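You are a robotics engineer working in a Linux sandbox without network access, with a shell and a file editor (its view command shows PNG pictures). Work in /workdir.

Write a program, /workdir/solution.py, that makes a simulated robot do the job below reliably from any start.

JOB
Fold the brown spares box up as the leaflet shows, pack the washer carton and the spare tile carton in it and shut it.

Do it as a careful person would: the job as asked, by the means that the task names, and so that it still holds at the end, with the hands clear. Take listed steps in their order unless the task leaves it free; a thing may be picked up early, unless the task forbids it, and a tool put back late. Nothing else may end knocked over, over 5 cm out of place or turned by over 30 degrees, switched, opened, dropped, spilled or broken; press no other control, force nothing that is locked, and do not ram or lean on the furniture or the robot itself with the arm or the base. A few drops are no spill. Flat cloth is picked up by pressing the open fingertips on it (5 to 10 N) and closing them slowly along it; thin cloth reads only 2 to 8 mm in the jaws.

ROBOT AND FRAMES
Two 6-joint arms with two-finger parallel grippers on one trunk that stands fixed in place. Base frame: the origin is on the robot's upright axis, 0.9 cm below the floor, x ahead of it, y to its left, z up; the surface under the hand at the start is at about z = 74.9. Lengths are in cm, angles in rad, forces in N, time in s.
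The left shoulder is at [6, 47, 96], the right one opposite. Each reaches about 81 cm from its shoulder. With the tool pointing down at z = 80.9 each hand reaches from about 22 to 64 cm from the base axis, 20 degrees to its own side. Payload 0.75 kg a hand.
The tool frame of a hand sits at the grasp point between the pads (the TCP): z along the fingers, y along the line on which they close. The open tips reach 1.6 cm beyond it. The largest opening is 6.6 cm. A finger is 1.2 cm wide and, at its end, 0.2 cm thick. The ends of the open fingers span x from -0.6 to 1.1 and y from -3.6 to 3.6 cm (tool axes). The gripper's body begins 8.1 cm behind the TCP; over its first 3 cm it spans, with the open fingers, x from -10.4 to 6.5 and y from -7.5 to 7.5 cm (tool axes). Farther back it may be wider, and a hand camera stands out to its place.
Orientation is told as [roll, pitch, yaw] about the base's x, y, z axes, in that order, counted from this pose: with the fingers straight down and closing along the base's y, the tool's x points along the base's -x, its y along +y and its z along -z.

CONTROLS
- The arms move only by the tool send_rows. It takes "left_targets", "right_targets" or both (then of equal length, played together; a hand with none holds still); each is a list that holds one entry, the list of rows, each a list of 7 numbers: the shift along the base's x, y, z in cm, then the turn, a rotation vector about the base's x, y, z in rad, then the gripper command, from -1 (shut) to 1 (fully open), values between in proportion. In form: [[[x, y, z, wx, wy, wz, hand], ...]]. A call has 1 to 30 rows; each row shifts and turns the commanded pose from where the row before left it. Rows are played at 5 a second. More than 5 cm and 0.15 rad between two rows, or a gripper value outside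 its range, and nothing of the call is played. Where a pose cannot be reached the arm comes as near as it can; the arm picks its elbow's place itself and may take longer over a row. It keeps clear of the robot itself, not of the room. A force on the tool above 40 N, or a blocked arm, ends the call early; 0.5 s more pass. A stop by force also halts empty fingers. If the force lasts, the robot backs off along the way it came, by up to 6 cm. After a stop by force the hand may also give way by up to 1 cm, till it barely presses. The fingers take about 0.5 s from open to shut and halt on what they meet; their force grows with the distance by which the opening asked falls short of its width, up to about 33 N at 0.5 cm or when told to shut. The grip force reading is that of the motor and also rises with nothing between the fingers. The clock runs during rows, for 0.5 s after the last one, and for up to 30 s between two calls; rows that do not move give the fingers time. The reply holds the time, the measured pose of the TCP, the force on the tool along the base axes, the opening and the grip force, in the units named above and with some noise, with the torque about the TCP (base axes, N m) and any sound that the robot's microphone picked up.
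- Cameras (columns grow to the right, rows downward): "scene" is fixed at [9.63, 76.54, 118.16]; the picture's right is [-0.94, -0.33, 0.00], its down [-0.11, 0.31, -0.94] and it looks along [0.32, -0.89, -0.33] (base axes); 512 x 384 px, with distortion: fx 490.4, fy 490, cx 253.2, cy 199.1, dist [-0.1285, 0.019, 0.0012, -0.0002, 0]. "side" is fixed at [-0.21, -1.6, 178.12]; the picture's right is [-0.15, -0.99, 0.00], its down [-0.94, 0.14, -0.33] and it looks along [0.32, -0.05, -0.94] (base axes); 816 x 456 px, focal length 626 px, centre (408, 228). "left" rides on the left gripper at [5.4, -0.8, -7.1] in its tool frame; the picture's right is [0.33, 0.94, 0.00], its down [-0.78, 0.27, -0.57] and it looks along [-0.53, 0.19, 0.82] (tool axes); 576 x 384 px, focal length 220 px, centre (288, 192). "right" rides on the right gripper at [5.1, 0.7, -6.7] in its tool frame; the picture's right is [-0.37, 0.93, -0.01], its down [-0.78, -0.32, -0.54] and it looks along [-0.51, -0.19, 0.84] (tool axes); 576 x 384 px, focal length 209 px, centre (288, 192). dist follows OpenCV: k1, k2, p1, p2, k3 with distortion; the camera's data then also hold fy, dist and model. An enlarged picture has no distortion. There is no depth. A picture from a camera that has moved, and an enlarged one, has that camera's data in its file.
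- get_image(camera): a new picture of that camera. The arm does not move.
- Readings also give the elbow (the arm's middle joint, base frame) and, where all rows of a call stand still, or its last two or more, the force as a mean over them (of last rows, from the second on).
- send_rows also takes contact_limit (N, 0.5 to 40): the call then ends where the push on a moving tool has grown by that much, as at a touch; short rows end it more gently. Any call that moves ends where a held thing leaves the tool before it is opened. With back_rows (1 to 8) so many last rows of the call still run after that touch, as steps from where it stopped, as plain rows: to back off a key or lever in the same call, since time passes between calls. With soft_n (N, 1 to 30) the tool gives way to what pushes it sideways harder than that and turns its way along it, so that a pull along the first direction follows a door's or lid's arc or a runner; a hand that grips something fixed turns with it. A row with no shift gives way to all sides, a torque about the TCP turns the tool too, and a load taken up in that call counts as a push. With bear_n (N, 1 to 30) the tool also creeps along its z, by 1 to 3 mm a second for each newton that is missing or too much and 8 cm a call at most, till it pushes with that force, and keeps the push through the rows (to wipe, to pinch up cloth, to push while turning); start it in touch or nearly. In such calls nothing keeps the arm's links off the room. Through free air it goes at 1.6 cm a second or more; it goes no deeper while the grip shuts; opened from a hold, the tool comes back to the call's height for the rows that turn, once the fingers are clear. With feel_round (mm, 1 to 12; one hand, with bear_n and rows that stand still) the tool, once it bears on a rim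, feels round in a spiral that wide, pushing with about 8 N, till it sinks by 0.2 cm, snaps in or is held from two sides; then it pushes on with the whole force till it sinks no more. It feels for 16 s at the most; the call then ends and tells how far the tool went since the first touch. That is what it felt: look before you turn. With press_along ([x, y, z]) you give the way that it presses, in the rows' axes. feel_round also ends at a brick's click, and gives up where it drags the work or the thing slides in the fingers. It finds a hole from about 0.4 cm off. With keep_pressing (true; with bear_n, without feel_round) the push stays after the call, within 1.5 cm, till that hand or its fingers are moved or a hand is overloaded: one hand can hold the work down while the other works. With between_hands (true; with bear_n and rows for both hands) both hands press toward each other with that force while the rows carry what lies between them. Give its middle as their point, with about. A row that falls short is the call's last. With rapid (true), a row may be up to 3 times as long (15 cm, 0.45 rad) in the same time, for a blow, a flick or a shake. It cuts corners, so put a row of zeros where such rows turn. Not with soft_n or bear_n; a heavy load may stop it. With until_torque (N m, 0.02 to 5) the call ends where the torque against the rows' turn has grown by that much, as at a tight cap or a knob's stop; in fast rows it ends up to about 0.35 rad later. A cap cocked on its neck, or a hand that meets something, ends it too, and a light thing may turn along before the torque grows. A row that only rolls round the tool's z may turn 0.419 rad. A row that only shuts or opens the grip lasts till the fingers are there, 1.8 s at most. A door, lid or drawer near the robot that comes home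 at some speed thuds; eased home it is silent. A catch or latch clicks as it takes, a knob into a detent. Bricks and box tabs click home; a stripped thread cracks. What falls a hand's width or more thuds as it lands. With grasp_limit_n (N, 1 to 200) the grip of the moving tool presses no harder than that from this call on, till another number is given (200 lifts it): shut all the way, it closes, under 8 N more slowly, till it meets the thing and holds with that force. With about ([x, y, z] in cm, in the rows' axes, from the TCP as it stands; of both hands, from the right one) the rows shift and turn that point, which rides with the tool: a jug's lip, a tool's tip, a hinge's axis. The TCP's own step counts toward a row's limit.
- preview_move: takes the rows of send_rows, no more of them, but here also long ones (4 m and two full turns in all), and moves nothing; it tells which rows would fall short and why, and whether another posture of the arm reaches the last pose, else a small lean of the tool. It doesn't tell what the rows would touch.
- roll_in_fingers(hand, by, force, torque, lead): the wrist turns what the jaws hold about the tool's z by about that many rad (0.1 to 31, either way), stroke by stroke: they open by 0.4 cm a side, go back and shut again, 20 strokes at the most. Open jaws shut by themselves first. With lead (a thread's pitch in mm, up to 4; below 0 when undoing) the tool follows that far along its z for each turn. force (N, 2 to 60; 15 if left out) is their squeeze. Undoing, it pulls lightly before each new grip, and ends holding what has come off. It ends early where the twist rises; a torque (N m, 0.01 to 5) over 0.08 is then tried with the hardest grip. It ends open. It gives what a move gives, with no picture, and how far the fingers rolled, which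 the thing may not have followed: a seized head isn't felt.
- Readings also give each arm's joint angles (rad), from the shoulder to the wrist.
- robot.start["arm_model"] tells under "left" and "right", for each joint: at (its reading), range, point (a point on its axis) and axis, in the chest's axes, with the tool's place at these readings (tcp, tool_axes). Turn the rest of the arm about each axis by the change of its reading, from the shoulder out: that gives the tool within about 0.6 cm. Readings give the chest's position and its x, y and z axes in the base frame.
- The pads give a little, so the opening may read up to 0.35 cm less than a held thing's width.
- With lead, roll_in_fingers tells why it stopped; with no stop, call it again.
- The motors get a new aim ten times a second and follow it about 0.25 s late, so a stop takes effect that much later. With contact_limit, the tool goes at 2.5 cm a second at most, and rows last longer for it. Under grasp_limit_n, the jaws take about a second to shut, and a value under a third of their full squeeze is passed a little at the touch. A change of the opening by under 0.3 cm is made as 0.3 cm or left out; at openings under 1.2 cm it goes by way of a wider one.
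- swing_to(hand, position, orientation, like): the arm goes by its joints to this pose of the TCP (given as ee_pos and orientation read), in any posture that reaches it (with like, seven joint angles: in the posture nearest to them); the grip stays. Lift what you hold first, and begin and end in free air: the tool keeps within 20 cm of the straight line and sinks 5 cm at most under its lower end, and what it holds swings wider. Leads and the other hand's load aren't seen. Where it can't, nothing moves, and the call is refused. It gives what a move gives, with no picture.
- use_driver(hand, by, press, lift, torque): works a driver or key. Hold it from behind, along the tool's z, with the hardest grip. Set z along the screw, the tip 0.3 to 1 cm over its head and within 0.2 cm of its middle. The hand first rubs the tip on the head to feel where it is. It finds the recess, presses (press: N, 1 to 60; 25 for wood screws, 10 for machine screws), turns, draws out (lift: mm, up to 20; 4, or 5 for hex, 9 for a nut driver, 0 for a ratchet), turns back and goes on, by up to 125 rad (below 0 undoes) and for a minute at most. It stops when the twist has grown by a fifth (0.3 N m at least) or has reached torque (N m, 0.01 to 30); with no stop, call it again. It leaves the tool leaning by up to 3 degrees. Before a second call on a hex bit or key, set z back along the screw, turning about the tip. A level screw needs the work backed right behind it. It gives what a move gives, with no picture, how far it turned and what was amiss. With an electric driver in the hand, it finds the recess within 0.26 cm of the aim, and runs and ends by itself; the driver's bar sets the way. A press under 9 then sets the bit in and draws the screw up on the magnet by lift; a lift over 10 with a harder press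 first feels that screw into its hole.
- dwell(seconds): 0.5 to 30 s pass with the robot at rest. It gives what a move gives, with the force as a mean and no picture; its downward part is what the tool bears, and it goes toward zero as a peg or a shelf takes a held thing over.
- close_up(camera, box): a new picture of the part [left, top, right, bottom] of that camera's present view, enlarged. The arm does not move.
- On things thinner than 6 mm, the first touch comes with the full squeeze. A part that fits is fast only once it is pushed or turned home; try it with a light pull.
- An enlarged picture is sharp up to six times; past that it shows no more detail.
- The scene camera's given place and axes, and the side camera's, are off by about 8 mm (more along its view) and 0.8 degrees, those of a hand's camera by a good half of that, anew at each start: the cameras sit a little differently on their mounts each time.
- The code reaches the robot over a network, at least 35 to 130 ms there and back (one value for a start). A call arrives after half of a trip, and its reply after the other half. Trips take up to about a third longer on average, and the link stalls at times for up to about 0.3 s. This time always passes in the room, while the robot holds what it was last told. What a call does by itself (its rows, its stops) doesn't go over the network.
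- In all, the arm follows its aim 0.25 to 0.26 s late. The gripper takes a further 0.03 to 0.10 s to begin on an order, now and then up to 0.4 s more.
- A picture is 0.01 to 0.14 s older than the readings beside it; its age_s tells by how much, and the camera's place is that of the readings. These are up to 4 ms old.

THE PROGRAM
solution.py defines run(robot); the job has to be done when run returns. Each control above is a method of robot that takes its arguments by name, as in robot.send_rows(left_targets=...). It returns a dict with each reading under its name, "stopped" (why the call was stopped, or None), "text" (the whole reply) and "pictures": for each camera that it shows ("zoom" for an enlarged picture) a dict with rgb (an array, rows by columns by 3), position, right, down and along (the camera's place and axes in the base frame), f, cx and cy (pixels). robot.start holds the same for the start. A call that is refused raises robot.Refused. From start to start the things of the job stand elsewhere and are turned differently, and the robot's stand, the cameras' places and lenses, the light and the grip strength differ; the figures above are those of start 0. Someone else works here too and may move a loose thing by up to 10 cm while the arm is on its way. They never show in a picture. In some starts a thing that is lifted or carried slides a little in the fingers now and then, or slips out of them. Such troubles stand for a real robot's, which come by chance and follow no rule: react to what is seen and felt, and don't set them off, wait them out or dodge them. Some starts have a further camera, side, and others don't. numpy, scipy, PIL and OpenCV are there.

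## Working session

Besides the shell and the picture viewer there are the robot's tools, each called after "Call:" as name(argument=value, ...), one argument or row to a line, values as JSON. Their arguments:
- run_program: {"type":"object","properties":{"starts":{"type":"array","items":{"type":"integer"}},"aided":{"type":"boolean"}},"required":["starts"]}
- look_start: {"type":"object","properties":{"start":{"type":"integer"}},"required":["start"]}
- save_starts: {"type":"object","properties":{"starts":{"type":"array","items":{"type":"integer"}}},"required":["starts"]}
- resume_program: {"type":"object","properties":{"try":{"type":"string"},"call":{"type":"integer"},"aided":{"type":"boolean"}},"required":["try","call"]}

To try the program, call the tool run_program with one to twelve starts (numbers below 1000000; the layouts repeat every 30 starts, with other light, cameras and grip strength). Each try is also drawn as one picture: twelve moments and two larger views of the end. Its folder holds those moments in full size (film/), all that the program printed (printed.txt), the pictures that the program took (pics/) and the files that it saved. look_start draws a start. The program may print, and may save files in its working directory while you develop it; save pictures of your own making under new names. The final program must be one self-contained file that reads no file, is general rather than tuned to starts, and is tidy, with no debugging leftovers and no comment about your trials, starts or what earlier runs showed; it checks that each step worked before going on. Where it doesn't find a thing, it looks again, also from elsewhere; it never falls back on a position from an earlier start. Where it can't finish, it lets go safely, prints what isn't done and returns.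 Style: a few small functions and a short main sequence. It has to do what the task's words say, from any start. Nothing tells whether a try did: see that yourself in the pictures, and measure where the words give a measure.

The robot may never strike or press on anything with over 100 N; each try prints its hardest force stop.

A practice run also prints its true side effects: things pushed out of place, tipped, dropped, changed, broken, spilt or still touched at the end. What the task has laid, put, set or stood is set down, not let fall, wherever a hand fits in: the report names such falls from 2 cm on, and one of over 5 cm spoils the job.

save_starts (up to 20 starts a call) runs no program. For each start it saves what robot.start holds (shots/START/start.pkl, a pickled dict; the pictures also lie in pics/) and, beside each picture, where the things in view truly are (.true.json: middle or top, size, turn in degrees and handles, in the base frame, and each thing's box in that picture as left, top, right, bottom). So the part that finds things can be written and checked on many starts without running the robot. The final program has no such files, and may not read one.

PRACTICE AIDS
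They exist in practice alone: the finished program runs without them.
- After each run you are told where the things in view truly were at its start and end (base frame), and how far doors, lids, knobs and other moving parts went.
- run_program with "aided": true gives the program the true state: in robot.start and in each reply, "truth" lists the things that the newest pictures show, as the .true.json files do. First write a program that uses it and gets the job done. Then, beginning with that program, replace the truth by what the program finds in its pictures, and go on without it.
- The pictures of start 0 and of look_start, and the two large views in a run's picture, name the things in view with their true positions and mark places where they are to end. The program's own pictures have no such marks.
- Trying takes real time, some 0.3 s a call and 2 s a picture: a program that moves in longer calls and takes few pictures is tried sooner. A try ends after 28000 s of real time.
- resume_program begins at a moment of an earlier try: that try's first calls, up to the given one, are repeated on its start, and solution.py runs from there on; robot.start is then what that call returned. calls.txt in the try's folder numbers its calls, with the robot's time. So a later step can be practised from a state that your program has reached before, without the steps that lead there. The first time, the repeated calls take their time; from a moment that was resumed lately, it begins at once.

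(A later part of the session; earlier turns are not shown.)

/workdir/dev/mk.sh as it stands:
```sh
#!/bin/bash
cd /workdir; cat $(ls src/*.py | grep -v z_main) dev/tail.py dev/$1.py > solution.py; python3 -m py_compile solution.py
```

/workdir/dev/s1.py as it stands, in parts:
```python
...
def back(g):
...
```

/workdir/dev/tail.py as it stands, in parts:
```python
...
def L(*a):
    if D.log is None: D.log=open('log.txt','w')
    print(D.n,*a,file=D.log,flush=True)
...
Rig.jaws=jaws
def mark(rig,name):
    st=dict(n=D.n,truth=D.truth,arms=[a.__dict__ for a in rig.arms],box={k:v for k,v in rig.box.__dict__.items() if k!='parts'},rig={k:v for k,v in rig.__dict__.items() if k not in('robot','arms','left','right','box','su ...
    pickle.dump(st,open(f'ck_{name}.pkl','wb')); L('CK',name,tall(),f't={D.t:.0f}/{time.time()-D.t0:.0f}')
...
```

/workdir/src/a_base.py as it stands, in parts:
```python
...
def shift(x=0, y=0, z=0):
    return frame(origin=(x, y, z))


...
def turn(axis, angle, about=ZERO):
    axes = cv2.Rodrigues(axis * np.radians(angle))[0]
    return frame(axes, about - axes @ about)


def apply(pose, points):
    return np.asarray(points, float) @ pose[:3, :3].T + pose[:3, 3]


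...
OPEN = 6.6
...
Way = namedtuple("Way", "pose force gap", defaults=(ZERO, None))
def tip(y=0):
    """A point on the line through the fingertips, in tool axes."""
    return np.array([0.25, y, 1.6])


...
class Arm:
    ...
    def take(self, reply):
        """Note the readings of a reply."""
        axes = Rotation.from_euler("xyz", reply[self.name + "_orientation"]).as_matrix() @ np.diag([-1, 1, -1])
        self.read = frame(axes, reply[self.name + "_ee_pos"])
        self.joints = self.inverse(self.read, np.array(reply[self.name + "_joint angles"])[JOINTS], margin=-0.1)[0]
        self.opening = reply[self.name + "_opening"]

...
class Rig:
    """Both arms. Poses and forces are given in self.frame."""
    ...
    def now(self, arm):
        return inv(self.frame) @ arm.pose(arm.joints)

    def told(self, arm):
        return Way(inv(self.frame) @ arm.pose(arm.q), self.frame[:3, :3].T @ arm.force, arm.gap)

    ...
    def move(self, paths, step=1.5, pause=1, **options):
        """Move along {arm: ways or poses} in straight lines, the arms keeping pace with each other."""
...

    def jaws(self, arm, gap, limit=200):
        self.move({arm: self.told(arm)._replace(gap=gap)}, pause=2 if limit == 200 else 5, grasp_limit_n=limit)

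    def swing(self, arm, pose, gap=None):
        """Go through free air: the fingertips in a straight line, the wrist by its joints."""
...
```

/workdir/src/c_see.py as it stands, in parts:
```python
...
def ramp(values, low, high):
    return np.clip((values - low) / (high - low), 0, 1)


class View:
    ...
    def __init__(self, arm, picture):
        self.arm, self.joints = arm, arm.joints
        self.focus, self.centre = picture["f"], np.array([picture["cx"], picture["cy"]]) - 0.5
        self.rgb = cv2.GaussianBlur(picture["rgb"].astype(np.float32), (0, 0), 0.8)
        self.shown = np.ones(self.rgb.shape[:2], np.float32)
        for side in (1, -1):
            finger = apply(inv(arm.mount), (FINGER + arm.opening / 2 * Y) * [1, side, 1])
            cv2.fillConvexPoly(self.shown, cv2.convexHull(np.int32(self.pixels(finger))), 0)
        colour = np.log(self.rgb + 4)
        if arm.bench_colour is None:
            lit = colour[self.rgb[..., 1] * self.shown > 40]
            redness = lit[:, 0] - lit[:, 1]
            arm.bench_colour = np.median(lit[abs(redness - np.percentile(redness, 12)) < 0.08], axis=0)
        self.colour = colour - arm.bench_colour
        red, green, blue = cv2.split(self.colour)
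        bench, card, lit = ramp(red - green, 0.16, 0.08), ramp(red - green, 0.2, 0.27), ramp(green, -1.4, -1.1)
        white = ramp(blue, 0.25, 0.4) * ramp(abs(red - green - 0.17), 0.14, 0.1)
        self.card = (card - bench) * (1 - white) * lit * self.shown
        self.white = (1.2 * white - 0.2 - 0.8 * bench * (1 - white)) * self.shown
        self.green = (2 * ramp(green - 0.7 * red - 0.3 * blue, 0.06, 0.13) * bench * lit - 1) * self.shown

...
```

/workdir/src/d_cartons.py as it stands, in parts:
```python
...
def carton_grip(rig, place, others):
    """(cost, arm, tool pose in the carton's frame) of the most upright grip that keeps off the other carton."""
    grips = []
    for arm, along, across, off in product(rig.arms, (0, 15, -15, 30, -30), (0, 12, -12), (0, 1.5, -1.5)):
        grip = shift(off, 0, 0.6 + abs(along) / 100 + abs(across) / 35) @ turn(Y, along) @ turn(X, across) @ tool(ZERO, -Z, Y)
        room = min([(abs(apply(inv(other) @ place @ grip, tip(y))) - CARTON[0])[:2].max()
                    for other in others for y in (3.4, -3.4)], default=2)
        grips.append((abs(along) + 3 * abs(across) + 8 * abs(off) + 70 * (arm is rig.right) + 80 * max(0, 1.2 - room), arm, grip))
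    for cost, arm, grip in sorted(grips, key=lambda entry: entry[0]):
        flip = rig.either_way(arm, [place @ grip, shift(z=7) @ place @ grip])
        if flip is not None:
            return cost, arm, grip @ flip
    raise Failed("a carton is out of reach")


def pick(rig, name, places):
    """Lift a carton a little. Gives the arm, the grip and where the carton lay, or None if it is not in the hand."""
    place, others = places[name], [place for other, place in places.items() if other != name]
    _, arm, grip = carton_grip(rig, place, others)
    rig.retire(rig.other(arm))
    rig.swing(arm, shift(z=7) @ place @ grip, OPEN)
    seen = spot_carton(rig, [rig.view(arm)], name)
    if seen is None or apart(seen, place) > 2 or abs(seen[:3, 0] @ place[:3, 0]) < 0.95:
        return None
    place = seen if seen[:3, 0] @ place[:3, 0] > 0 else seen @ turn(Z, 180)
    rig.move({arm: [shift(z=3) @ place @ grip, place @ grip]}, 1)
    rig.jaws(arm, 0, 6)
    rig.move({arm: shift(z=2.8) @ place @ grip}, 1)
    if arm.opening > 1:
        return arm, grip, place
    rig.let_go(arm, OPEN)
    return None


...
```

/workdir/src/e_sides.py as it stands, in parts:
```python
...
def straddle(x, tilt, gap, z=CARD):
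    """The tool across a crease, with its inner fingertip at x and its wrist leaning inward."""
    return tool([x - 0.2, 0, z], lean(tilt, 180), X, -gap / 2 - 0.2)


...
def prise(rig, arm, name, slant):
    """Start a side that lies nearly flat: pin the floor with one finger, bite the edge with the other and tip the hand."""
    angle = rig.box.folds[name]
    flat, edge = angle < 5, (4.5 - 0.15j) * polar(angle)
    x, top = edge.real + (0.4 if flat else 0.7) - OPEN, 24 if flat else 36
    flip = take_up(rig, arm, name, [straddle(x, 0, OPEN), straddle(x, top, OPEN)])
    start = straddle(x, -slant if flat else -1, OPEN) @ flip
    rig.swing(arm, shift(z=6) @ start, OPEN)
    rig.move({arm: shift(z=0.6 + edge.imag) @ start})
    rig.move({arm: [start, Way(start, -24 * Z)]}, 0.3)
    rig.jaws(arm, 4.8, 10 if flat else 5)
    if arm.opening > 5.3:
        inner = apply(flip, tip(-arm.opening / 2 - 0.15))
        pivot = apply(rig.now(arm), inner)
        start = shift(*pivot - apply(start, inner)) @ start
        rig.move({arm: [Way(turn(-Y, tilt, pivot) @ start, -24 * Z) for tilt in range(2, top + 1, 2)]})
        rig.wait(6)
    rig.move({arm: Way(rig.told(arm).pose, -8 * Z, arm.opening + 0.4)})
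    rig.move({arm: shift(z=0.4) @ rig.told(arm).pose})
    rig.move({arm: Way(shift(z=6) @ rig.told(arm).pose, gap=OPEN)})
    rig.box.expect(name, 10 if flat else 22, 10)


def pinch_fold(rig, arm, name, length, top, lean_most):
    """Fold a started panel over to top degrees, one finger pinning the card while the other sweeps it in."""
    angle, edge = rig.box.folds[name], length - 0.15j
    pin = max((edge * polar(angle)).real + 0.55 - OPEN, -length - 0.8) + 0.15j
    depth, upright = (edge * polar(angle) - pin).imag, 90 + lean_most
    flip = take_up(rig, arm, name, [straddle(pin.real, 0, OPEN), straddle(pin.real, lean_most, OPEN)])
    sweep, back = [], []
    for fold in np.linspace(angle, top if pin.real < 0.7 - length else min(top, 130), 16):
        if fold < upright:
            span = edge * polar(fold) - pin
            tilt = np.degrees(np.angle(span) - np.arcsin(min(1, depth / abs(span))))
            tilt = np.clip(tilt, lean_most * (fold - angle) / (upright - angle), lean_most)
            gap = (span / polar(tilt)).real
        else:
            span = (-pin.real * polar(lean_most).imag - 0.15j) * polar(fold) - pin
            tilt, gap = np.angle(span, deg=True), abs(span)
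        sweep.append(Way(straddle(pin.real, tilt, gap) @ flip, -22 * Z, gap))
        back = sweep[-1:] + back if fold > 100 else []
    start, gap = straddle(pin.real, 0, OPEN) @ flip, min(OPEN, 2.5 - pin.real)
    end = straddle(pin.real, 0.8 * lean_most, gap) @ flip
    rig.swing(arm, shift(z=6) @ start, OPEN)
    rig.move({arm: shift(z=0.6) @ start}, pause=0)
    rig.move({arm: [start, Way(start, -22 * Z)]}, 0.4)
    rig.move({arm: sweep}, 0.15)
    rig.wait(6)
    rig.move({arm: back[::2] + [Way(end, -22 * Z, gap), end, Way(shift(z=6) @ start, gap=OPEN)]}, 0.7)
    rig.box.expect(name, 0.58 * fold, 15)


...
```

View /workdir/v/a.png

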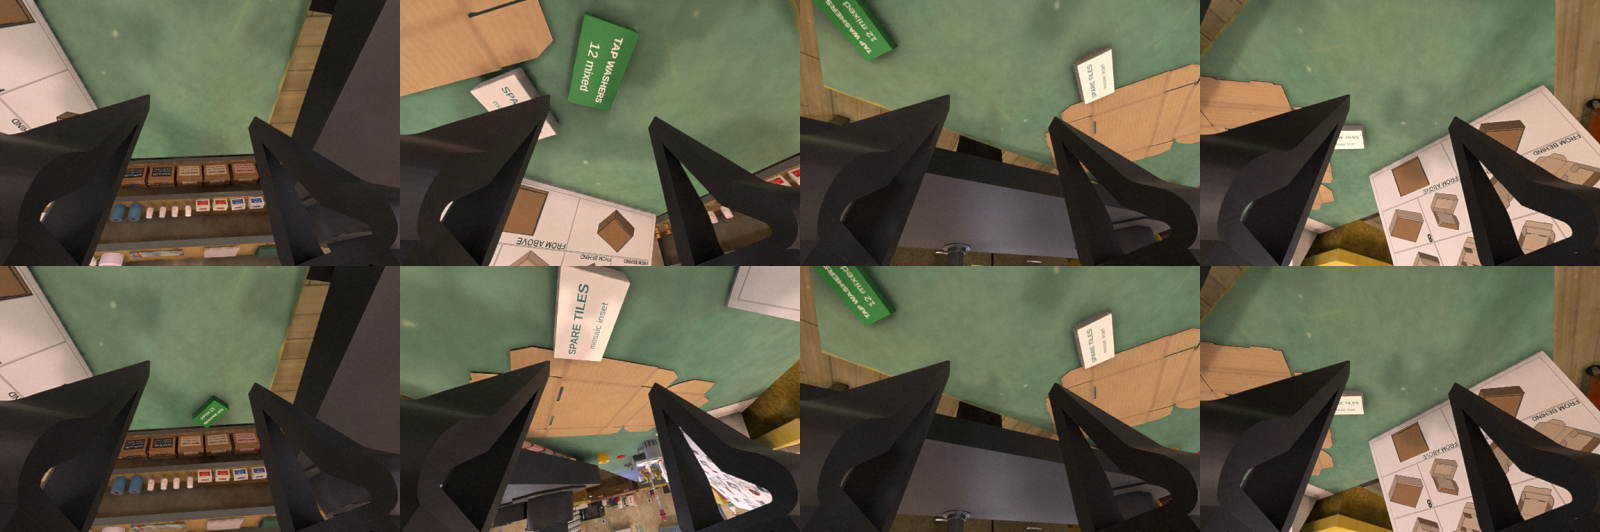

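```bash
cd /workdir && python3 - <<'E'
s=open('src/c_see.py').read()
s=s.replace("ramp(abs(red - green - 0.17), 0.14, 0.1)","ramp(red - green, 0.03, 0.08) * ramp(blue - red, -0.36, -0.28)")
open('src/c_see.py','w').write(s)
s=open('src/d_cartons.py').read()
s=s.replace("[place @ grip, shift(z=7) @ place @ grip]","[place @ grip, shift(z=3) @ place @ grip, place @ grip @ shift(z=-8)]").replace("rig.swing(arm, shift(z=7) @ place @ grip, OPEN)","rig.swing(arm, place @ grip @ shift(z=-8), OPEN)")
open('src/d_cartons.py','w').write(s)
s=open('src/a_base.py').read()
s=s.replace('''        self.opening = reply[self.name + "_opening"]''','''        self.opening, self.felt = reply[self.name + "_opening"], reply[self.name + "_ft_force"]''')
s=s.replace('''    def jaws(self''','''    def bear(self, arm, ways, force, step=1.5):
        """Go along ways while the fingers bear down with about that force, as it is felt."""
        for way in ways:
            down = np.clip(0.5 * (force - arm.felt[2]) - arm.force[2], 0, 1.5 * force)
            self.move({arm: way._replace(force=-down * Z)}, step, pause=0)

    def jaws(self''')
open('src/a_base.py','w').write(s)
s=open('src/e_sides.py').read()
s=s.replace('''    rig.move({arm: [start, Way(start, -24 * Z)]}, 0.3)
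''','''    rig.move({arm: start}, 0.3)
    rig.bear(arm, [Way(start)] * 4, 27)
''')
s=s.replace("rig.move({arm: [Way(turn(-Y, tilt, pivot) @ start, -24 * Z) for tilt in range(2, top + 1, 2)]})","rig.bear(arm, [Way(turn(-Y, tilt, pivot) @ start) for tilt in range(3, top + 1, 3)], 24)")
s=s.replace("Way(straddle(pin.real, tilt, gap) @ flip, -22 * Z, gap)","Way(straddle(pin.real, tilt, gap) @ flip, gap=gap)")
s=s.replace('''    rig.move({arm: [start, Way(start, -22 * Z)]}, 0.4)
    rig.move({arm: sweep}, 0.15)
''','''    rig.move({arm: start}, 0.4)
    rig.bear(arm, [Way(start)] * 3 + sweep, 23, 0.25)
''')
s=s.replace("rig.move({arm: back[::2] + [Way(end, -22 * Z, gap), end, Way(shift(z=6) @ start, gap=OPEN)]}, 0.7)","rig.bear(arm, back[::2] + [Way(end, gap=gap)], 20, 0.7)\n    rig.move({arm: [end, Way(shift(z=6) @ start, gap=OPEN)]}, 0.7)")
open('src/e_sides.py','w').write(s)
s=open('dev/tail.py').read()
s=s.replace("def mark(",'''_bear=Rig.bear
def bear(s,arm,ways,force,step=1.5):
    o=[]
    for w in ways:
        _bear(s,arm,[w],force,step); e=apply(s.now(arm),tip())-apply(s.told(arm).pose,tip()); o.append(f'{-arm.force[2]:.0f}/{arm.felt[2]:.0f}/{e[0]:.1f}/{arm.opening:.1f}')
    L('    bear',*o)
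Rig.bear=bear
def mark(''')
open('dev/tail.py','w').write(s)
E
dev/mk.sh g1
```

```text
(no output)
```

Call:
run_program(
  starts=[0,9,26],
  aided=true,
)

```text
start 0: the program ran to its end; ended at 556 s after 233 calls; force stops 1, the hardest at 40 N; side effects: spares box right side is still touched; picture: runs/065_start0/film.png
truly, at the start (base frame, cm): brown spares box middle [37.8, -25.7, 75.1], turned -126.0 degrees; washer carton middle [31.9, 4.8, 75.8], turned 78.0 degrees; brown spares box inside top [38.0, -25.8, 75.2], turned -126.0 degrees; spare tile carton middle [44.1, -9.9, 75.9], turned 145.0 degrees; brown spares box left front ear middle [36.2, -12.3, 75.1], turned to -0.0 degrees (shut 90.0, open 0.0); brown spares box right side middle [32.0, -33.7, 75.1], turned to -0.0 degrees (shut 90.0, open 0.0); brown spares box right back ear middle [39.2, -38.9, 75.1], turned to 0.0 degrees (shut 90.0, open 0.0); brown spares box right front ear middle [24.6, -28.4, 75.1], turned to -0.0 degrees (shut 90.0, open 0.0); brown spares box back wall middle [45.1, -30.9, 75.1], turned to -0.0 degrees (shut 90.0, open 0.0); brown spares box inner wall middle [26.4, -17.5, 75.1], turned to 0.0 degrees (shut 90.0, open 0.0); brown spares box left side middle [43.6, -17.7, 75.1], turned to -0.0 degrees (shut 90.0, open 0.0); brown spares box wall top middle [28.5, -19.0, 75.1], turned to -0.0 degrees (shut 90.0, open 0.0); brown spares box front wall middle [30.6, -20.5, 75.1], turned to -0.0 degrees (shut 90.0, open 0.0); brown spares box right lid wing middle [46.9, -43.2, 75.1], turned to 0.0 degrees (shut 90.0, open 0.0); brown spares box lid middle [51.9, -35.8, 75.1], turned to -0.0 degrees (shut 90.0, open 0.0); valve housing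 middle [29.4, -58.0, 78.1], turned -103.0 degrees
truly, at the end (base frame, cm): brown spares box middle [40.7, -22.1, 75.1], turned -126.0 degrees; washer carton middle [35.1, 26.0, 75.8], turned 103.0 degrees; brown spares box inside top [40.9, -22.2, 75.2], turned -126.0 degrees; spare tile carton middle [43.6, 24.4, 75.9], turned 170.0 degrees; brown spares box right side middle [35.1, -29.8, 76.3], turned to 32.3 degrees (shut 90.0, open 0.0); brown spares box right back ear middle [42.3, -35.0, 76.3], turned to 0.0 degrees (shut 90.0, open 0.0); brown spares box right front ear middle [27.7, -24.4, 76.3], turned to -0.0 degrees (shut 90.0, open 0.0); brown spares box back wall middle [47.9, -27.3, 75.1], turned to 0.0 degrees (shut 90.0, open 0.0); brown spares box front wall middle [33.5, -16.8, 75.1], turned to 0.3 degrees (shut 90.0, open 0.0); brown spares box wall top middle [31.4, -15.3, 75.1], turned to -0.0 degrees (shut 90.0, open 0.0); brown spares box inner wall middle [29.3, -13.8, 75.1], turned to -0.0 degrees (shut 90.0, open 0.0); brown spares box right lid wing middle [49.7, -39.6, 75.1], turned to 0.0 degrees (shut 90.0, open 0.0); brown spares box left side middle [46.6, -14.1, 75.1], turned to 0.0 degrees (shut 90.0, open 0.0); brown spares box lid middle [54.7, -32.3, 75.1], turned to -0.1 degrees (shut 90.0, open 0.0); brown spares box left back ear middle [53.7, -19.3, 75.1], turned to 0.0 degrees (shut 90.0, open 0.0); brown spares box left front ear middle [39.1, -8.7, 75.1], turned to 0.0 degrees (shut 90.0, open 0.0)
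truly, parts that move: brown spares box left front ear turns from 90 (shut) to 0 (open) degrees: -0 at the start, -0 to 0.1 on the way, 0 at the end; brown spares box right side turns from 90 (shut) to 0 (open) degrees: -0 at the start, -0 to 61.1 on the way, 32.3 at the end; brown spares box right back ear turns from 90 (shut) to 0 (open) degrees: 0 at the start, 0 to 0 on the way, 0 at the end; brown spares box right front ear turns from 90 (shut) to 0 (open) degrees: -0 at the start, -0 to -0 on the way, -0 at the end; brown spares box back wall turns from 90 (shut) to 0 (open) degrees: -0 at the start, -0 to 0.1 on the way, 0 at the end; brown spares box inner wall turns from 90 (shut) to 0 (open) degrees: 0 at the start, 0 to 0 on the way, -0 at the end; brown spares box left side turns from 90 (shut) to 0 (open) degrees: -0 at the start, -0 to -0 on the way, 0 at the end; brown spares box wall top turns from 90 (shut) to 0 (open) degrees: -0 at the start, -0 to -0 on the way, -0 at the end
FAILED

start 9: the program ran to its end; ended at 558 s after 231 calls; force stops 1, the hardest at 40 N; side effects: the hand isn't clear of spares box; picture: runs/065_start9/film.png
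truly, at the start (base frame, cm): brown spares box middle [32.9, -24.2, 74.3], turned -136.0 degrees; washer carton middle [32.3, -3.3, 75.2], turned 14.0 degrees; brown spares box inside top [33.0, -24.4, 74.5], turned -136.0 degrees; spare tile carton middle [40.6, -8.4, 75.2], turned 50.0 degrees; brown spares box right back ear middle [31.9, -37.5, 74.3], turned to 0.0 degrees (shut 90.0, open 0.0); brown spares box back wall middle [39.1, -30.7, 74.3], turned to -0.0 degrees (shut 90.0, open 0.0); brown spares box right lid wing middle [38.7, -43.1, 74.3], turned to 0.0 degrees (shut 90.0, open 0.0); brown spares box right side middle [25.8, -31.1, 74.3], turned to -0.0 degrees (shut 90.0, open 0.0); brown spares box lid middle [44.9, -36.7, 74.3], turned to -0.0 degrees (shut 90.0, open 0.0); brown spares box left front ear middle [33.7, -10.8, 74.3], turned to -0.0 degrees (shut 90.0, open 0.0); plunger tube middle [43.6, -53.4, 78.7], turned -93.0 degrees; brown spares box inner wall middle [23.2, -14.1, 74.3], turned to 0.0 degrees (shut 90.0, open 0.0); brown spares box left back ear middle [46.2, -23.8, 74.3], turned to 0.0 degrees (shut 90.0, open 0.0); brown spares box wall top middle [24.9, -15.9, 74.3], turned to -0.0 degrees (shut 90.0, open 0.0); brown spares box lid flap middle [50.4, -42.5, 74.3], turned to 0.0 degrees (shut 90.0, open 0.0); brown spares box left lid wing middle [51.5, -30.8, 74.3], turned to 0.0 degrees (shut 90.0, open 0.0)
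truly, at the end (base frame, cm): brown spares box middle [36.1, -21.0, 74.3], turned -135.0 degrees; washer carton middle [35.3, 25.9, 75.2], turned 41.0 degrees; brown spares box inside top [36.2, -21.1, 74.5], turned -135.0 degrees; spare tile carton middle [44.4, 24.0, 75.2], turned 78.0 degrees; brown spares box right side middle [29.3, -27.8, 75.6], turned to 32.5 degrees (shut 90.0, open 0.0); brown spares box right back ear middle [35.6, -34.0, 75.5], turned to 0.0 degrees (shut 90.0, open 0.0); brown spares box right front ear middle [22.8, -21.3, 75.5], turned to -0.0 degrees (shut 90.0, open 0.0); brown spares box back wall middle [42.4, -27.3, 74.3], turned to -0.0 degrees (shut 90.0, open 0.0); brown spares box front wall middle [29.8, -14.7, 74.4], turned to 0.3 degrees (shut 90.0, open 0.0); brown spares box wall top middle [27.9, -12.9, 74.4], turned to -0.0 degrees (shut 90.0, open 0.0); brown spares box inner wall middle [26.1, -11.1, 74.4], turned to -0.0 degrees (shut 90.0, open 0.0); brown spares box right lid wing middle [42.3, -39.7, 74.3], turned to 0.0 degrees (shut 90.0, open 0.0); brown spares box left side middle [43.1, -14.0, 74.3], turned to 0.1 degrees (shut 90.0, open 0.0); brown spares box lid middle [48.4, -33.2, 74.3], turned to 0.0 degrees (shut 90.0, open 0.0); brown spares box left back ear middle [49.3, -20.2, 74.3], turned to 0.1 degrees (shut 90.0, open 0.0); brown spares box left front ear middle [36.6, -7.5, 74.3], turned to 0.0 degrees (shut 90.0, open 0.0)
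truly, parts that move: brown spares box right back ear turns from 90 (shut) to 0 (open) degrees: 0 at the start, 0 to 0 on the way, 0 at the end; brown spares box back wall turns from 90 (shut) to 0 (open) degrees: -0 at the start, -0 to 0.1 on the way, -0 at the end; brown spares box right lid wing turns from 90 (shut) to 0 (open) degrees: 0 at the start, 0 to 0 on the way, 0 at the end; brown spares box right side turns from 90 (shut) to 0 (open) degrees: -0 at the start, -0 to 59.8 on the way, 32.5 at the end; brown spares box lid turns from 90 (shut) to 0 (open) degrees: -0 at the start, -0.1 to -0 on the way, 0 at the end; brown spares box left front ear turns from 90 (shut) to 0 (open) degrees: -0 at the start, -0 to 0.1 on the way, 0 at the end; brown spares box inner wall turns from 90 (shut) to 0 (open) degrees: 0 at the start, 0 to 0 on the way, -0 at the end; brown spares box left back ear turns from 90 (shut) to 0 (open) degrees: 0 at the start, 0 to 0.1 on the way, 0.1 at the end
FAILED

start 26: the program ran to its end; ended at 1544 s after 607 calls; force stops 0; side effects: none; picture: runs/065_start26/film.png
truly, at the start (base frame, cm): brown spares box middle [37.5, -24.6, 73.8], turned -77.0 degrees; washer carton middle [39.3, -1.4, 74.6], turned -31.0 degrees; brown spares box inside top [37.7, -24.6, 73.9], turned -77.0 degrees; spare tile carton middle [48.2, 0.8, 74.6], turned 145.0 degrees; brown spares box right front ear middle [30.7, -36.3, 73.8], turned to -0.0 degrees (shut 90.0, open 0.0); brown spares box front wall middle [28.8, -26.6, 73.8], turned to -0.0 degrees (shut 90.0, open 0.0); brown spares box wall top middle [26.3, -27.2, 73.8], turned to -0.0 degrees (shut 90.0, open 0.0); brown spares box inner wall middle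 [23.8, -27.7, 73.8], turned to -0.0 degrees (shut 90.0, open 0.0); brown spares box right side middle [39.7, -34.3, 73.8], turned to -0.0 degrees (shut 90.0, open 0.0); valve housing middle [45.5, -42.5, 77.0], turned -41.0 degrees; yellow float middle [36.7, -47.7, 75.2], turned -35.0 degrees; brown spares box left front ear middle [26.4, -17.0, 73.8], turned to -0.0 degrees (shut 90.0, open 0.0); brown spares box right back ear middle [48.3, -32.3, 73.8], turned to 0.0 degrees (shut 90.0, open 0.0); brown spares box left side middle [35.3, -15.0, 73.8], turned to -0.0 degrees (shut 90.0, open 0.0); brown spares box back wall middle [46.2, -22.7, 73.8], turned to -0.0 degrees (shut 90.0, open 0.0); brown spares box left back ear middle [44.0, -13.0, 73.8], turned to 0.0 degrees (shut 90.0, open 0.0)
truly, at the end (base frame, cm): brown spares box middle [33.8, 1.7, 73.8], turned -178.0 degrees; washer carton middle [34.3, 28.7, 74.6], turned -9.0 degrees; brown spares box inside top [33.9, 1.5, 73.9], turned -178.0 degrees; spare tile carton middle [24.5, 29.8, 74.6], turned 141.0 degrees; brown spares box wall top middle [33.7, 8.0, 78.3], turned to 80.9 degrees (shut 90.0, open 0.0); brown spares box left side middle [41.5, 1.9, 76.1], turned to 88.7 degrees (shut 90.0, open 0.0); brown spares box left back ear middle [39.2, -4.8, 76.1], turned to 83.3 degrees (shut 90.0, open 0.0); brown spares box inner wall middle [33.7, 7.6, 76.2], turned to 98.1 degrees (shut 90.0, open 0.0); brown spares box front wall middle [33.6, 8.3, 76.0], turned to 89.4 degrees (shut 90.0, open 0.0); brown spares box right back ear middle [28.9, -5.0, 76.1], turned to 84.6 degrees (shut 90.0, open 0.0); brown spares box right side middle [26.2, 1.4, 76.1], turned to 89.6 degrees (shut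 90.0, open 0.0); brown spares box right front ear middle [28.8, 7.9, 76.1], turned to 89.6 degrees (shut 90.0, open 0.0); brown spares box back wall middle [34.1, -7.3, 73.8], turned to -0.2 degrees (shut 90.0, open 0.0); brown spares box lid middle [34.4, -15.7, 73.8], turned to 0.2 degrees (shut 90.0, open 0.0); brown spares box left lid wing middle [43.3, -15.7, 73.8], turned to 0.0 degrees (shut 90.0, open 0.0); brown spares box right lid wing middle [25.5, -16.2, 73.8], turned to 1.0 degrees (shut 90.0, open 0.0)
truly, parts that move: brown spares box right front ear turns from 90 (shut) to 0 (open) degrees: -0 at the start, -2.5 to 141.1 on the way, 89.6 at the end; brown spares box front wall turns from 90 (shut) to 0 (open) degrees: -0 at the start, -0 to 90.8 on the way, 89.4 at the end; brown spares box wall top turns from 90 (shut) to 0 (open) degrees: -0 at the start, -0 to 97.8 on the way, 80.9 at the end; brown spares box inner wall turns from 90 (shut) to 0 (open) degrees: -0 at the start, -0 to 102.4 on the way, 98.1 at the end; brown spares box right side turns from 90 (shut) to 0 (open) degrees: -0 at the start, -0 to 135.6 on the way, 89.6 at the end; brown spares box left front ear turns from 90 (shut) to 0 (open) degrees: -0 at the start, -12.5 to 140.3 on the way, 89.6 at the end; brown spares box right back ear turns from 90 (shut) to 0 (open) degrees: 0 at the start, -2.5 to 142.7 on the way, 84.6 at the end; brown spares box left side turns from 90 (shut) to 0 (open) degrees: -0 at the start, -0 to 142.3 on the way, 88.7 at the end
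```

```bash
cd /workdir; for s in 0 9 26; do echo == $s; cat runs/065_start$s/log.txt | sed -n '/CK clear/,$p' | grep -v "  bear"; done
```

```text
== 0
106 CK clear  t=308/168
106 route t=308/168
122   look r (37.6,-25.2,-126) moved -0.0,0.0,0 fit 361/21/1 
122 prise right right side 2.2 t=357/194
130   jaws r 4.8 10 -> 5.92 8.8 [-0.76  0.2  21.7 ] [ 0.11 -0.06  0.  ]
149   look r (37.6,-25.2,-126) moved 0.0,-0.0,-0 fit 358/21/0 RS=14/14
149 prise right right side 1.4 t=414/238
157   jaws r 4.8 5 -> 5.47 6.3 [-1.66  0.78 18.5 ] [-0.12 -0.   -0.02]
180   look r (37.7,-25.2,-126) moved -0.1,0.0,-0 fit 352/16/1 RS=35/33
180 pinch_fold right right side 4.5 150 25 t=474/286
215   look r (39.1,-23.2,-125) moved -2.5,0.0,0 fit 330/11/4 RS=34/32
215 pinch_fold right right side 4.5 152 25 t=535/336
233   !! stopped stopped in row 1 (right hand): the force on the tool passed its limit at 40 N (the readings are from after the
233 play:233 < move:252 < bear:258 < bear:1120 < pinch_fold:848 < g:1107 < raise_side:863 < slide:917 < fold_sides:933 < go:1148 < run:1141 Failed('stopped in row 1 (right hand): the force on the tool passed its limit at 40 N (the readings are from after the stop); the commanded pose is now the measured one')
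233 END RS=32 t=556/356
== 9
103 CK clear  t=305/168
103 route t=305/168
118   look r (33.0,-24.2,-136) moved 0.0,-0.0,-0 fit 254/11/1 
118 prise right right side 2.2 t=352/193
126   jaws r 4.8 10 -> 5.96 9.0 [ 1.93 -1.31 19.6 ] [-0.14 -0.06 -0.  ]
146   look r (33.1,-24.1,-136) moved -0.2,0.0,-0 fit 233/17/1 RS=15/14
146 prise right right side 1.4 t=409/237
154   jaws r 4.8 5 -> 5.47 6.3 [-1.84  0.11 18.4 ] [-0.08  0.11  0.  ]
177   look r (33.0,-24.2,-136) moved 0.1,-0.0,0 fit 221/30/1 RS=33/32
177 pinch_fold right right side 4.5 150 25 t=470/284
213   look r (34.8,-22.2,-134) moved -2.6,-0.2,2 fit 263/20/4 RS=32/30
213 pinch_fold right right side 4.5 152 25 t=535/338
231   !! stopped stopped in row 1 (right hand): the force on the tool passed its limit at 40 N (the readings are from after the
231 play:233 < move:252 < bear:258 < bear:1120 < pinch_fold:848 < g:1107 < raise_side:863 < slide:917 < fold_sides:933 < go:1148 < run:1141 Failed('stopped in row 1 (right hand): the force on the tool passed its limit at 40 N (the readings are from after the stop); the commanded pose is now the measured one')
231 END RS=32 t=558/360
== 26
119 CK clear  t=346/191
119 route t=346/191
134   look r (37.8,-25.3,-78) moved -0.0,-0.0,0 fit 252/20/0 
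134 prise right right side 2.2 t=393/216
143   jaws r 4.8 10 -> 6.05 9.3 [ 2.    1.72 27.1 ] [ 0.16 -0.07 -0.08]
162   look r (37.8,-25.4,-78) moved 0.1,0.1,-0 fit 259/25/0 RS=14/14
162 prise right right side 1.4 t=451/261
170   jaws r 4.8 5 -> 5.85 6.0 [-1.51  2.05 24.3 ] [-0.38 -0.05 -0.13]
193   look r (37.8,-25.4,-78) moved 0.0,-0.0,-0 fit 253/20/1 RS=35/35
193 pinch_fold right right side 4.5 150 25 t=514/311
229   look r (37.8,-25.3,-78) moved -0.1,0.1,0 fit 251/19/2 RS=66/65
229 pinch_fold right right side 4.5 152 25 t=578/365
268   look r (37.7,-25.0,-78) moved -0.3,-0.1,-0 fit 227/21/1 RS=81/80 RFE=0/-1 RBE=0/-1
268 route t=644/417
277   jaws r 0 15 -> 0.2 16.7 [0.7 0.7 3.9] [-0.2  -0.19 -0.34]
292   look r (35.7,0.9,-179) moved -0.2,0.1,1 fit 246/2/1 RS=81/80 RFE=0/-1 LFE=0/1 RBE=0/-1
299   look r (35.7,0.9,-180) moved 0.0,0.0,-0 fit 274/2/1 RS=81/80 RFE=0/-1 LFE=0/1 RBE=0/-1
310   look l (35.4,1.0,-180) moved 0.2,-0.1,0 fit 314/33/4 RS=81/80 RFE=0/-1 LFE=0/1 RBE=0/-1
310 prise left left side 2.2 t=772/496
318   jaws l 4.8 10 -> 6.26 8.7 [ 4.76 -4.44 26.9 ] [-0.28  0.01 -0.04]
338   look l (35.3,1.1,-179) moved 0.2,-0.1,0 fit 310/40/2 RS=81/80 LS=15/15 RFE=0/-1 LFE=0/1 RBE=0/-1
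338 prise left left side 1.4 t=832/540
346   jaws l 4.8 5 -> 5.68 6.2 [-1.1  -0.08 26.  ] [-0.42  0.21 -0.07]
369   look l (35.0,1.3,-179) moved 0.3,-0.2,0 fit 292/32/2 RS=81/80 LS=37/35 RFE=0/-1 LFE=0/1 RBE=0/-1
369 pinch_fold left left side 4.5 150 25 t=894/588
406   look l (32.8,1.5,-178) moved 2.2,-0.3,1 fit 273/43/3 RS=81/80 LS=38/35 RFE=0/-1 LFE=0/1 RBE=0/-1
406 pinch_fold left left side 4.5 152 25 t=961/642
441   look l (32.7,1.5,-178) moved 0.2,0.0,-0 fit 272/37/1 RS=81/79 LS=71/68 RFE=0/-1 LFE=0/1 RBE=0/-1
441 pinch_fold left left side 4.5 160 25 t=1021/694
479   look l (32.1,1.7,-178) moved 0.5,-0.2,-0 fit 277/24/2 RS=81/79 LS=85/85 RFE=0/-1 LFE=0/-1 RBE=0/-1 LBE=0/-1
479 CK sides RS=79 LS=85 RFE=-1 LFE=-1 RBE=-1 LBE=-1 t=1085/747
479 route t=1085/747
485   jaws r 0 15 -> 0.2 17.2 [-1.9 -2.4  1.9] [-0.29 -0.56 -0.09]
496   look r (35.0,1.2,-179) moved 0.5,-0.2,1 fit 277/12/1 RS=82/80 LS=85/84 RFE=0/-1 LFE=0/-1 RBE=0/-1 LBE=0/-1
503 fold_ear right right back ear 136 t=1173/795
509 fold_ear right left back ear 136 t=1203/826
518   jaws l 0 200 -> 0.0 25.9 [-0.95  1.82 -1.1 ] [-0.01  0.01  0.07]
531   look r (35.0,1.1,-179) moved -0.0,0.1,-0 fit 267/0/2 RS=77/76 LS=79/78 RFE=0/-1 LFE=0/-1 RBE=84/85 LBE=86/84
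536 fold_ear left right front ear 136 t=1308/904
543 fold_ear left left front ear 136 t=1339/938
552   jaws r 0 200 -> 0.0 23.8 [-1.82 -0.76 -0.8 ] [0.2  0.14 0.06]
563   look l (34.7,1.0,-179) moved 0.4,0.1,-0 fit 291/8/1 RS=77/76 LS=79/78 RFE=82/84 LFE=88/83 RBE=86/85 LBE=86/84
563 CK ears RS=76 LS=78 RFE=84 LFE=83 RBE=85 LBE=84 t=1416/1000
563 raise_front t=1416/1000
570   jaws r 0 18 -> 0.2 17.8 [2.54 2.15 3.7 ] [-0.2  -0.1  -0.08]
574 roll_front t=1457/1033
578   !! stopped stopped in row 7 (left hand): the held thing left the tool; the commanded pose is now the measured one
580   jaws l 0 200 -> 0.82 26.1 [-2.61  5.25 -5.4 ] [-0.03  0.29  0.58]
584 lock_front t=1476/1064
588   !! heard click, click
607   look l (34.5,1.2,-179) moved 0.2,-0.2,0 fit 333/6/1 FW=90/89 WT=82/81 IW=97/98 RS=90/90 LS=89/89 RFE=90/90 LFE=90/90 RBE=85/85 LBE=86/83
607 CK front FW=89 WT=81 IW=98 RS=90 LS=89 RFE=90 LFE=90 RBE=85 LBE=83 t=1544/1124
607 END FW=89 WT=81 IW=98 RS=90 LS=89 RFE=90 LFE=90 RBE=85 LBE=83 t=1544/1124
```

```bash
cd /workdir && grep -A2 pinch_fold runs/065_start0/log.txt | cut -c1-400 | head -3;  grep -A1 pinch_fold runs/065_start26/log.txt | grep -v "^--" | cut -c1-400; grep -A3 "prise" runs/065_start0/log.txt | grep bear | cut -c1-300; sed -n 120,130p runs/065_start26/calls.txt | tr '\n' ';'
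```

```text
180 pinch_fold right right side 4.5 150 25 t=474/286
202     bear 6/15/0.2/6.5 10/18/0.2/6.5 12/23/0.2/6.6 12/21/0.3/6.0 13/22/0.3/6.0 14/22/0.3/6.0 14/21/0.4/5.8 15/23/0.4/5.7 15/22/0.4/5.5 15/22/0.5/5.2 16/23/0.7/4.9 16/24/0.9/4.5 16/25/1.1/4.2 14/26/1.2/3.7 13/29/1.0/3.5 10/28/1.0/3.3 7/24/0.7/2.8 7/24/0.7/2.8 7/26/0.6/2.5
207     bear 4/23/0.5/2.5 2/20/0.4/2.5 2/18/-0.1/3.4 3/2/-0.0/4.8
193 pinch_fold right right side 4.5 150 25 t=514/311
215     bear 11/13/-0.1/6.4 16/16/-0.1/6.4 19/21/-0.1/6.4 20/24/0.0/6.1 19/24/0.1/6.0 19/19/0.0/5.9 21/20/0.1/5.7 22/22/0.0/5.4 23/24/0.1/5.3 22/22/0.0/5.0 23/21/0.0/4.7 23/24/0.1/4.3 23/24/0.1/3.9 22/25/0.2/3.3 22/23/0.2/2.9 22/22/0.2/2.4 22/13/0.3/2.1 27/19/0.3/2.1 29/22/0.4/1.9
229 pinch_fold right right side 4.5 152 25 t=578/365
252     bear 11/10/0.2/6.4 17/15/0.2/6.4 21/22/0.2/6.4 22/22/0.4/6.1 22/21/0.3/5.8 24/22/0.4/5.8 24/23/0.4/5.4 24/21/0.4/5.1 25/21/0.3/4.7 26/24/0.4/4.7 26/23/0.4/4.3 26/23/0.4/3.9 26/22/0.5/3.9 26/22/0.4/3.6 26/22/0.4/3.3 27/17/0.5/3.3 30/16/0.5/3.1 33/19/0.5/3.1 34/19/0.5/2.9
369 pinch_fold left left side 4.5 150 25 t=894/588
391     bear 11/13/0.1/6.6 15/18/0.1/6.6 18/22/0.1/6.6 19/15/0.1/6.0 23/15/0.1/6.0 27/18/0.1/5.8 30/21/0.1/5.7 31/23/0.1/5.5 30/21/0.2/5.3 31/21/0.2/5.1 32/21/0.3/4.9 33/22/0.5/4.5 34/22/0.6/4.1 34/25/0.7/3.6 34/24/0.9/3.6 33/25/1.1/3.2 32/28/1.3/2.9 30/26/1.3/2.9 28/25/1.3/2.9
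406 pinch_fold left left side 4.5 152 25 t=961/642
428     bear 9/14/0.0/6.6 13/19/0.0/6.6 15/19/0.0/6.6 17/15/0.0/6.1 21/17/0.1/6.1 24/18/0.0/5.8 27/21/0.0/5.6 28/22/0.1/5.5 28/22/-0.0/5.1 29/23/0.0/5.1 29/23/-0.0/4.7 29/22/0.0/4.4 29/23/0.0/3.8 29/24/0.0/3.4 29/22/0.0/2.9 29/22/0.1/2.5 30/29/0.1/2.2 26/24/0.1/2.2 26/27/0.2/2.1
441 pinch_fold left left side 4.5 160 25 t=1021/694
463     bear 11/12/0.2/6.6 16/18/0.2/6.6 19/19/0.2/6.5 21/12/0.2/6.0 26/16/0.2/6.0 30/21/0.1/5.6 31/23/0.1/5.2 31/23/0.2/5.2 31/23/0.1/4.8 31/22/0.1/4.4 32/24/0.2/4.3 31/24/0.1/3.9 31/21/0.2/3.9 32/22/0.1/3.5 32/25/0.2/3.5 31/29/0.1/3.2 28/26/0.2/3.1 27/25/0.3/3.1 26/23/0.5/2.9
129     bear 10/17/0.2/6.6 15/19/0.2/6.6 19/20/0.2/6.6 22/23/0.2/6.6
138     bear 24/22/-0.0/5.9 25/23/-0.0/5.9 25/22/-0.1/5.9 26/21/-0.0/5.8 28/23/-0.1/5.8 28/22/-0.1/5.8 29/23/-0.1/5.7 30/22/-0.1/5.7
156     bear 6/18/0.2/6.5 10/20/0.2/6.6 14/22/0.2/6.6 17/25/0.2/6.5
169     bear 19/21/-0.0/5.4 21/22/-0.1/5.4 22/23/-0.0/5.4 22/24/-0.1/5.2 22/21/-0.1/5.2 24/22/-0.1/5.2 25/22/-0.1/5.1 26/23/-0.2/5.1 26/22/-0.2/5.0 27/23/-0.2/4.9 27/23/-0.2/4.9 28/21/-0.3/4.8
120 353.5 s send_rows;121 357.9 s send_rows;122 364.5 s send_rows;123 366.4 s send_rows;124 366.5 s get_image;125 372.3 s send_rows;126 372.4 s get_image;127 378.2 s send_rows;128 378.3 s get_image;129 382.2 s send_rows;130 382.2 s get_image;
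```

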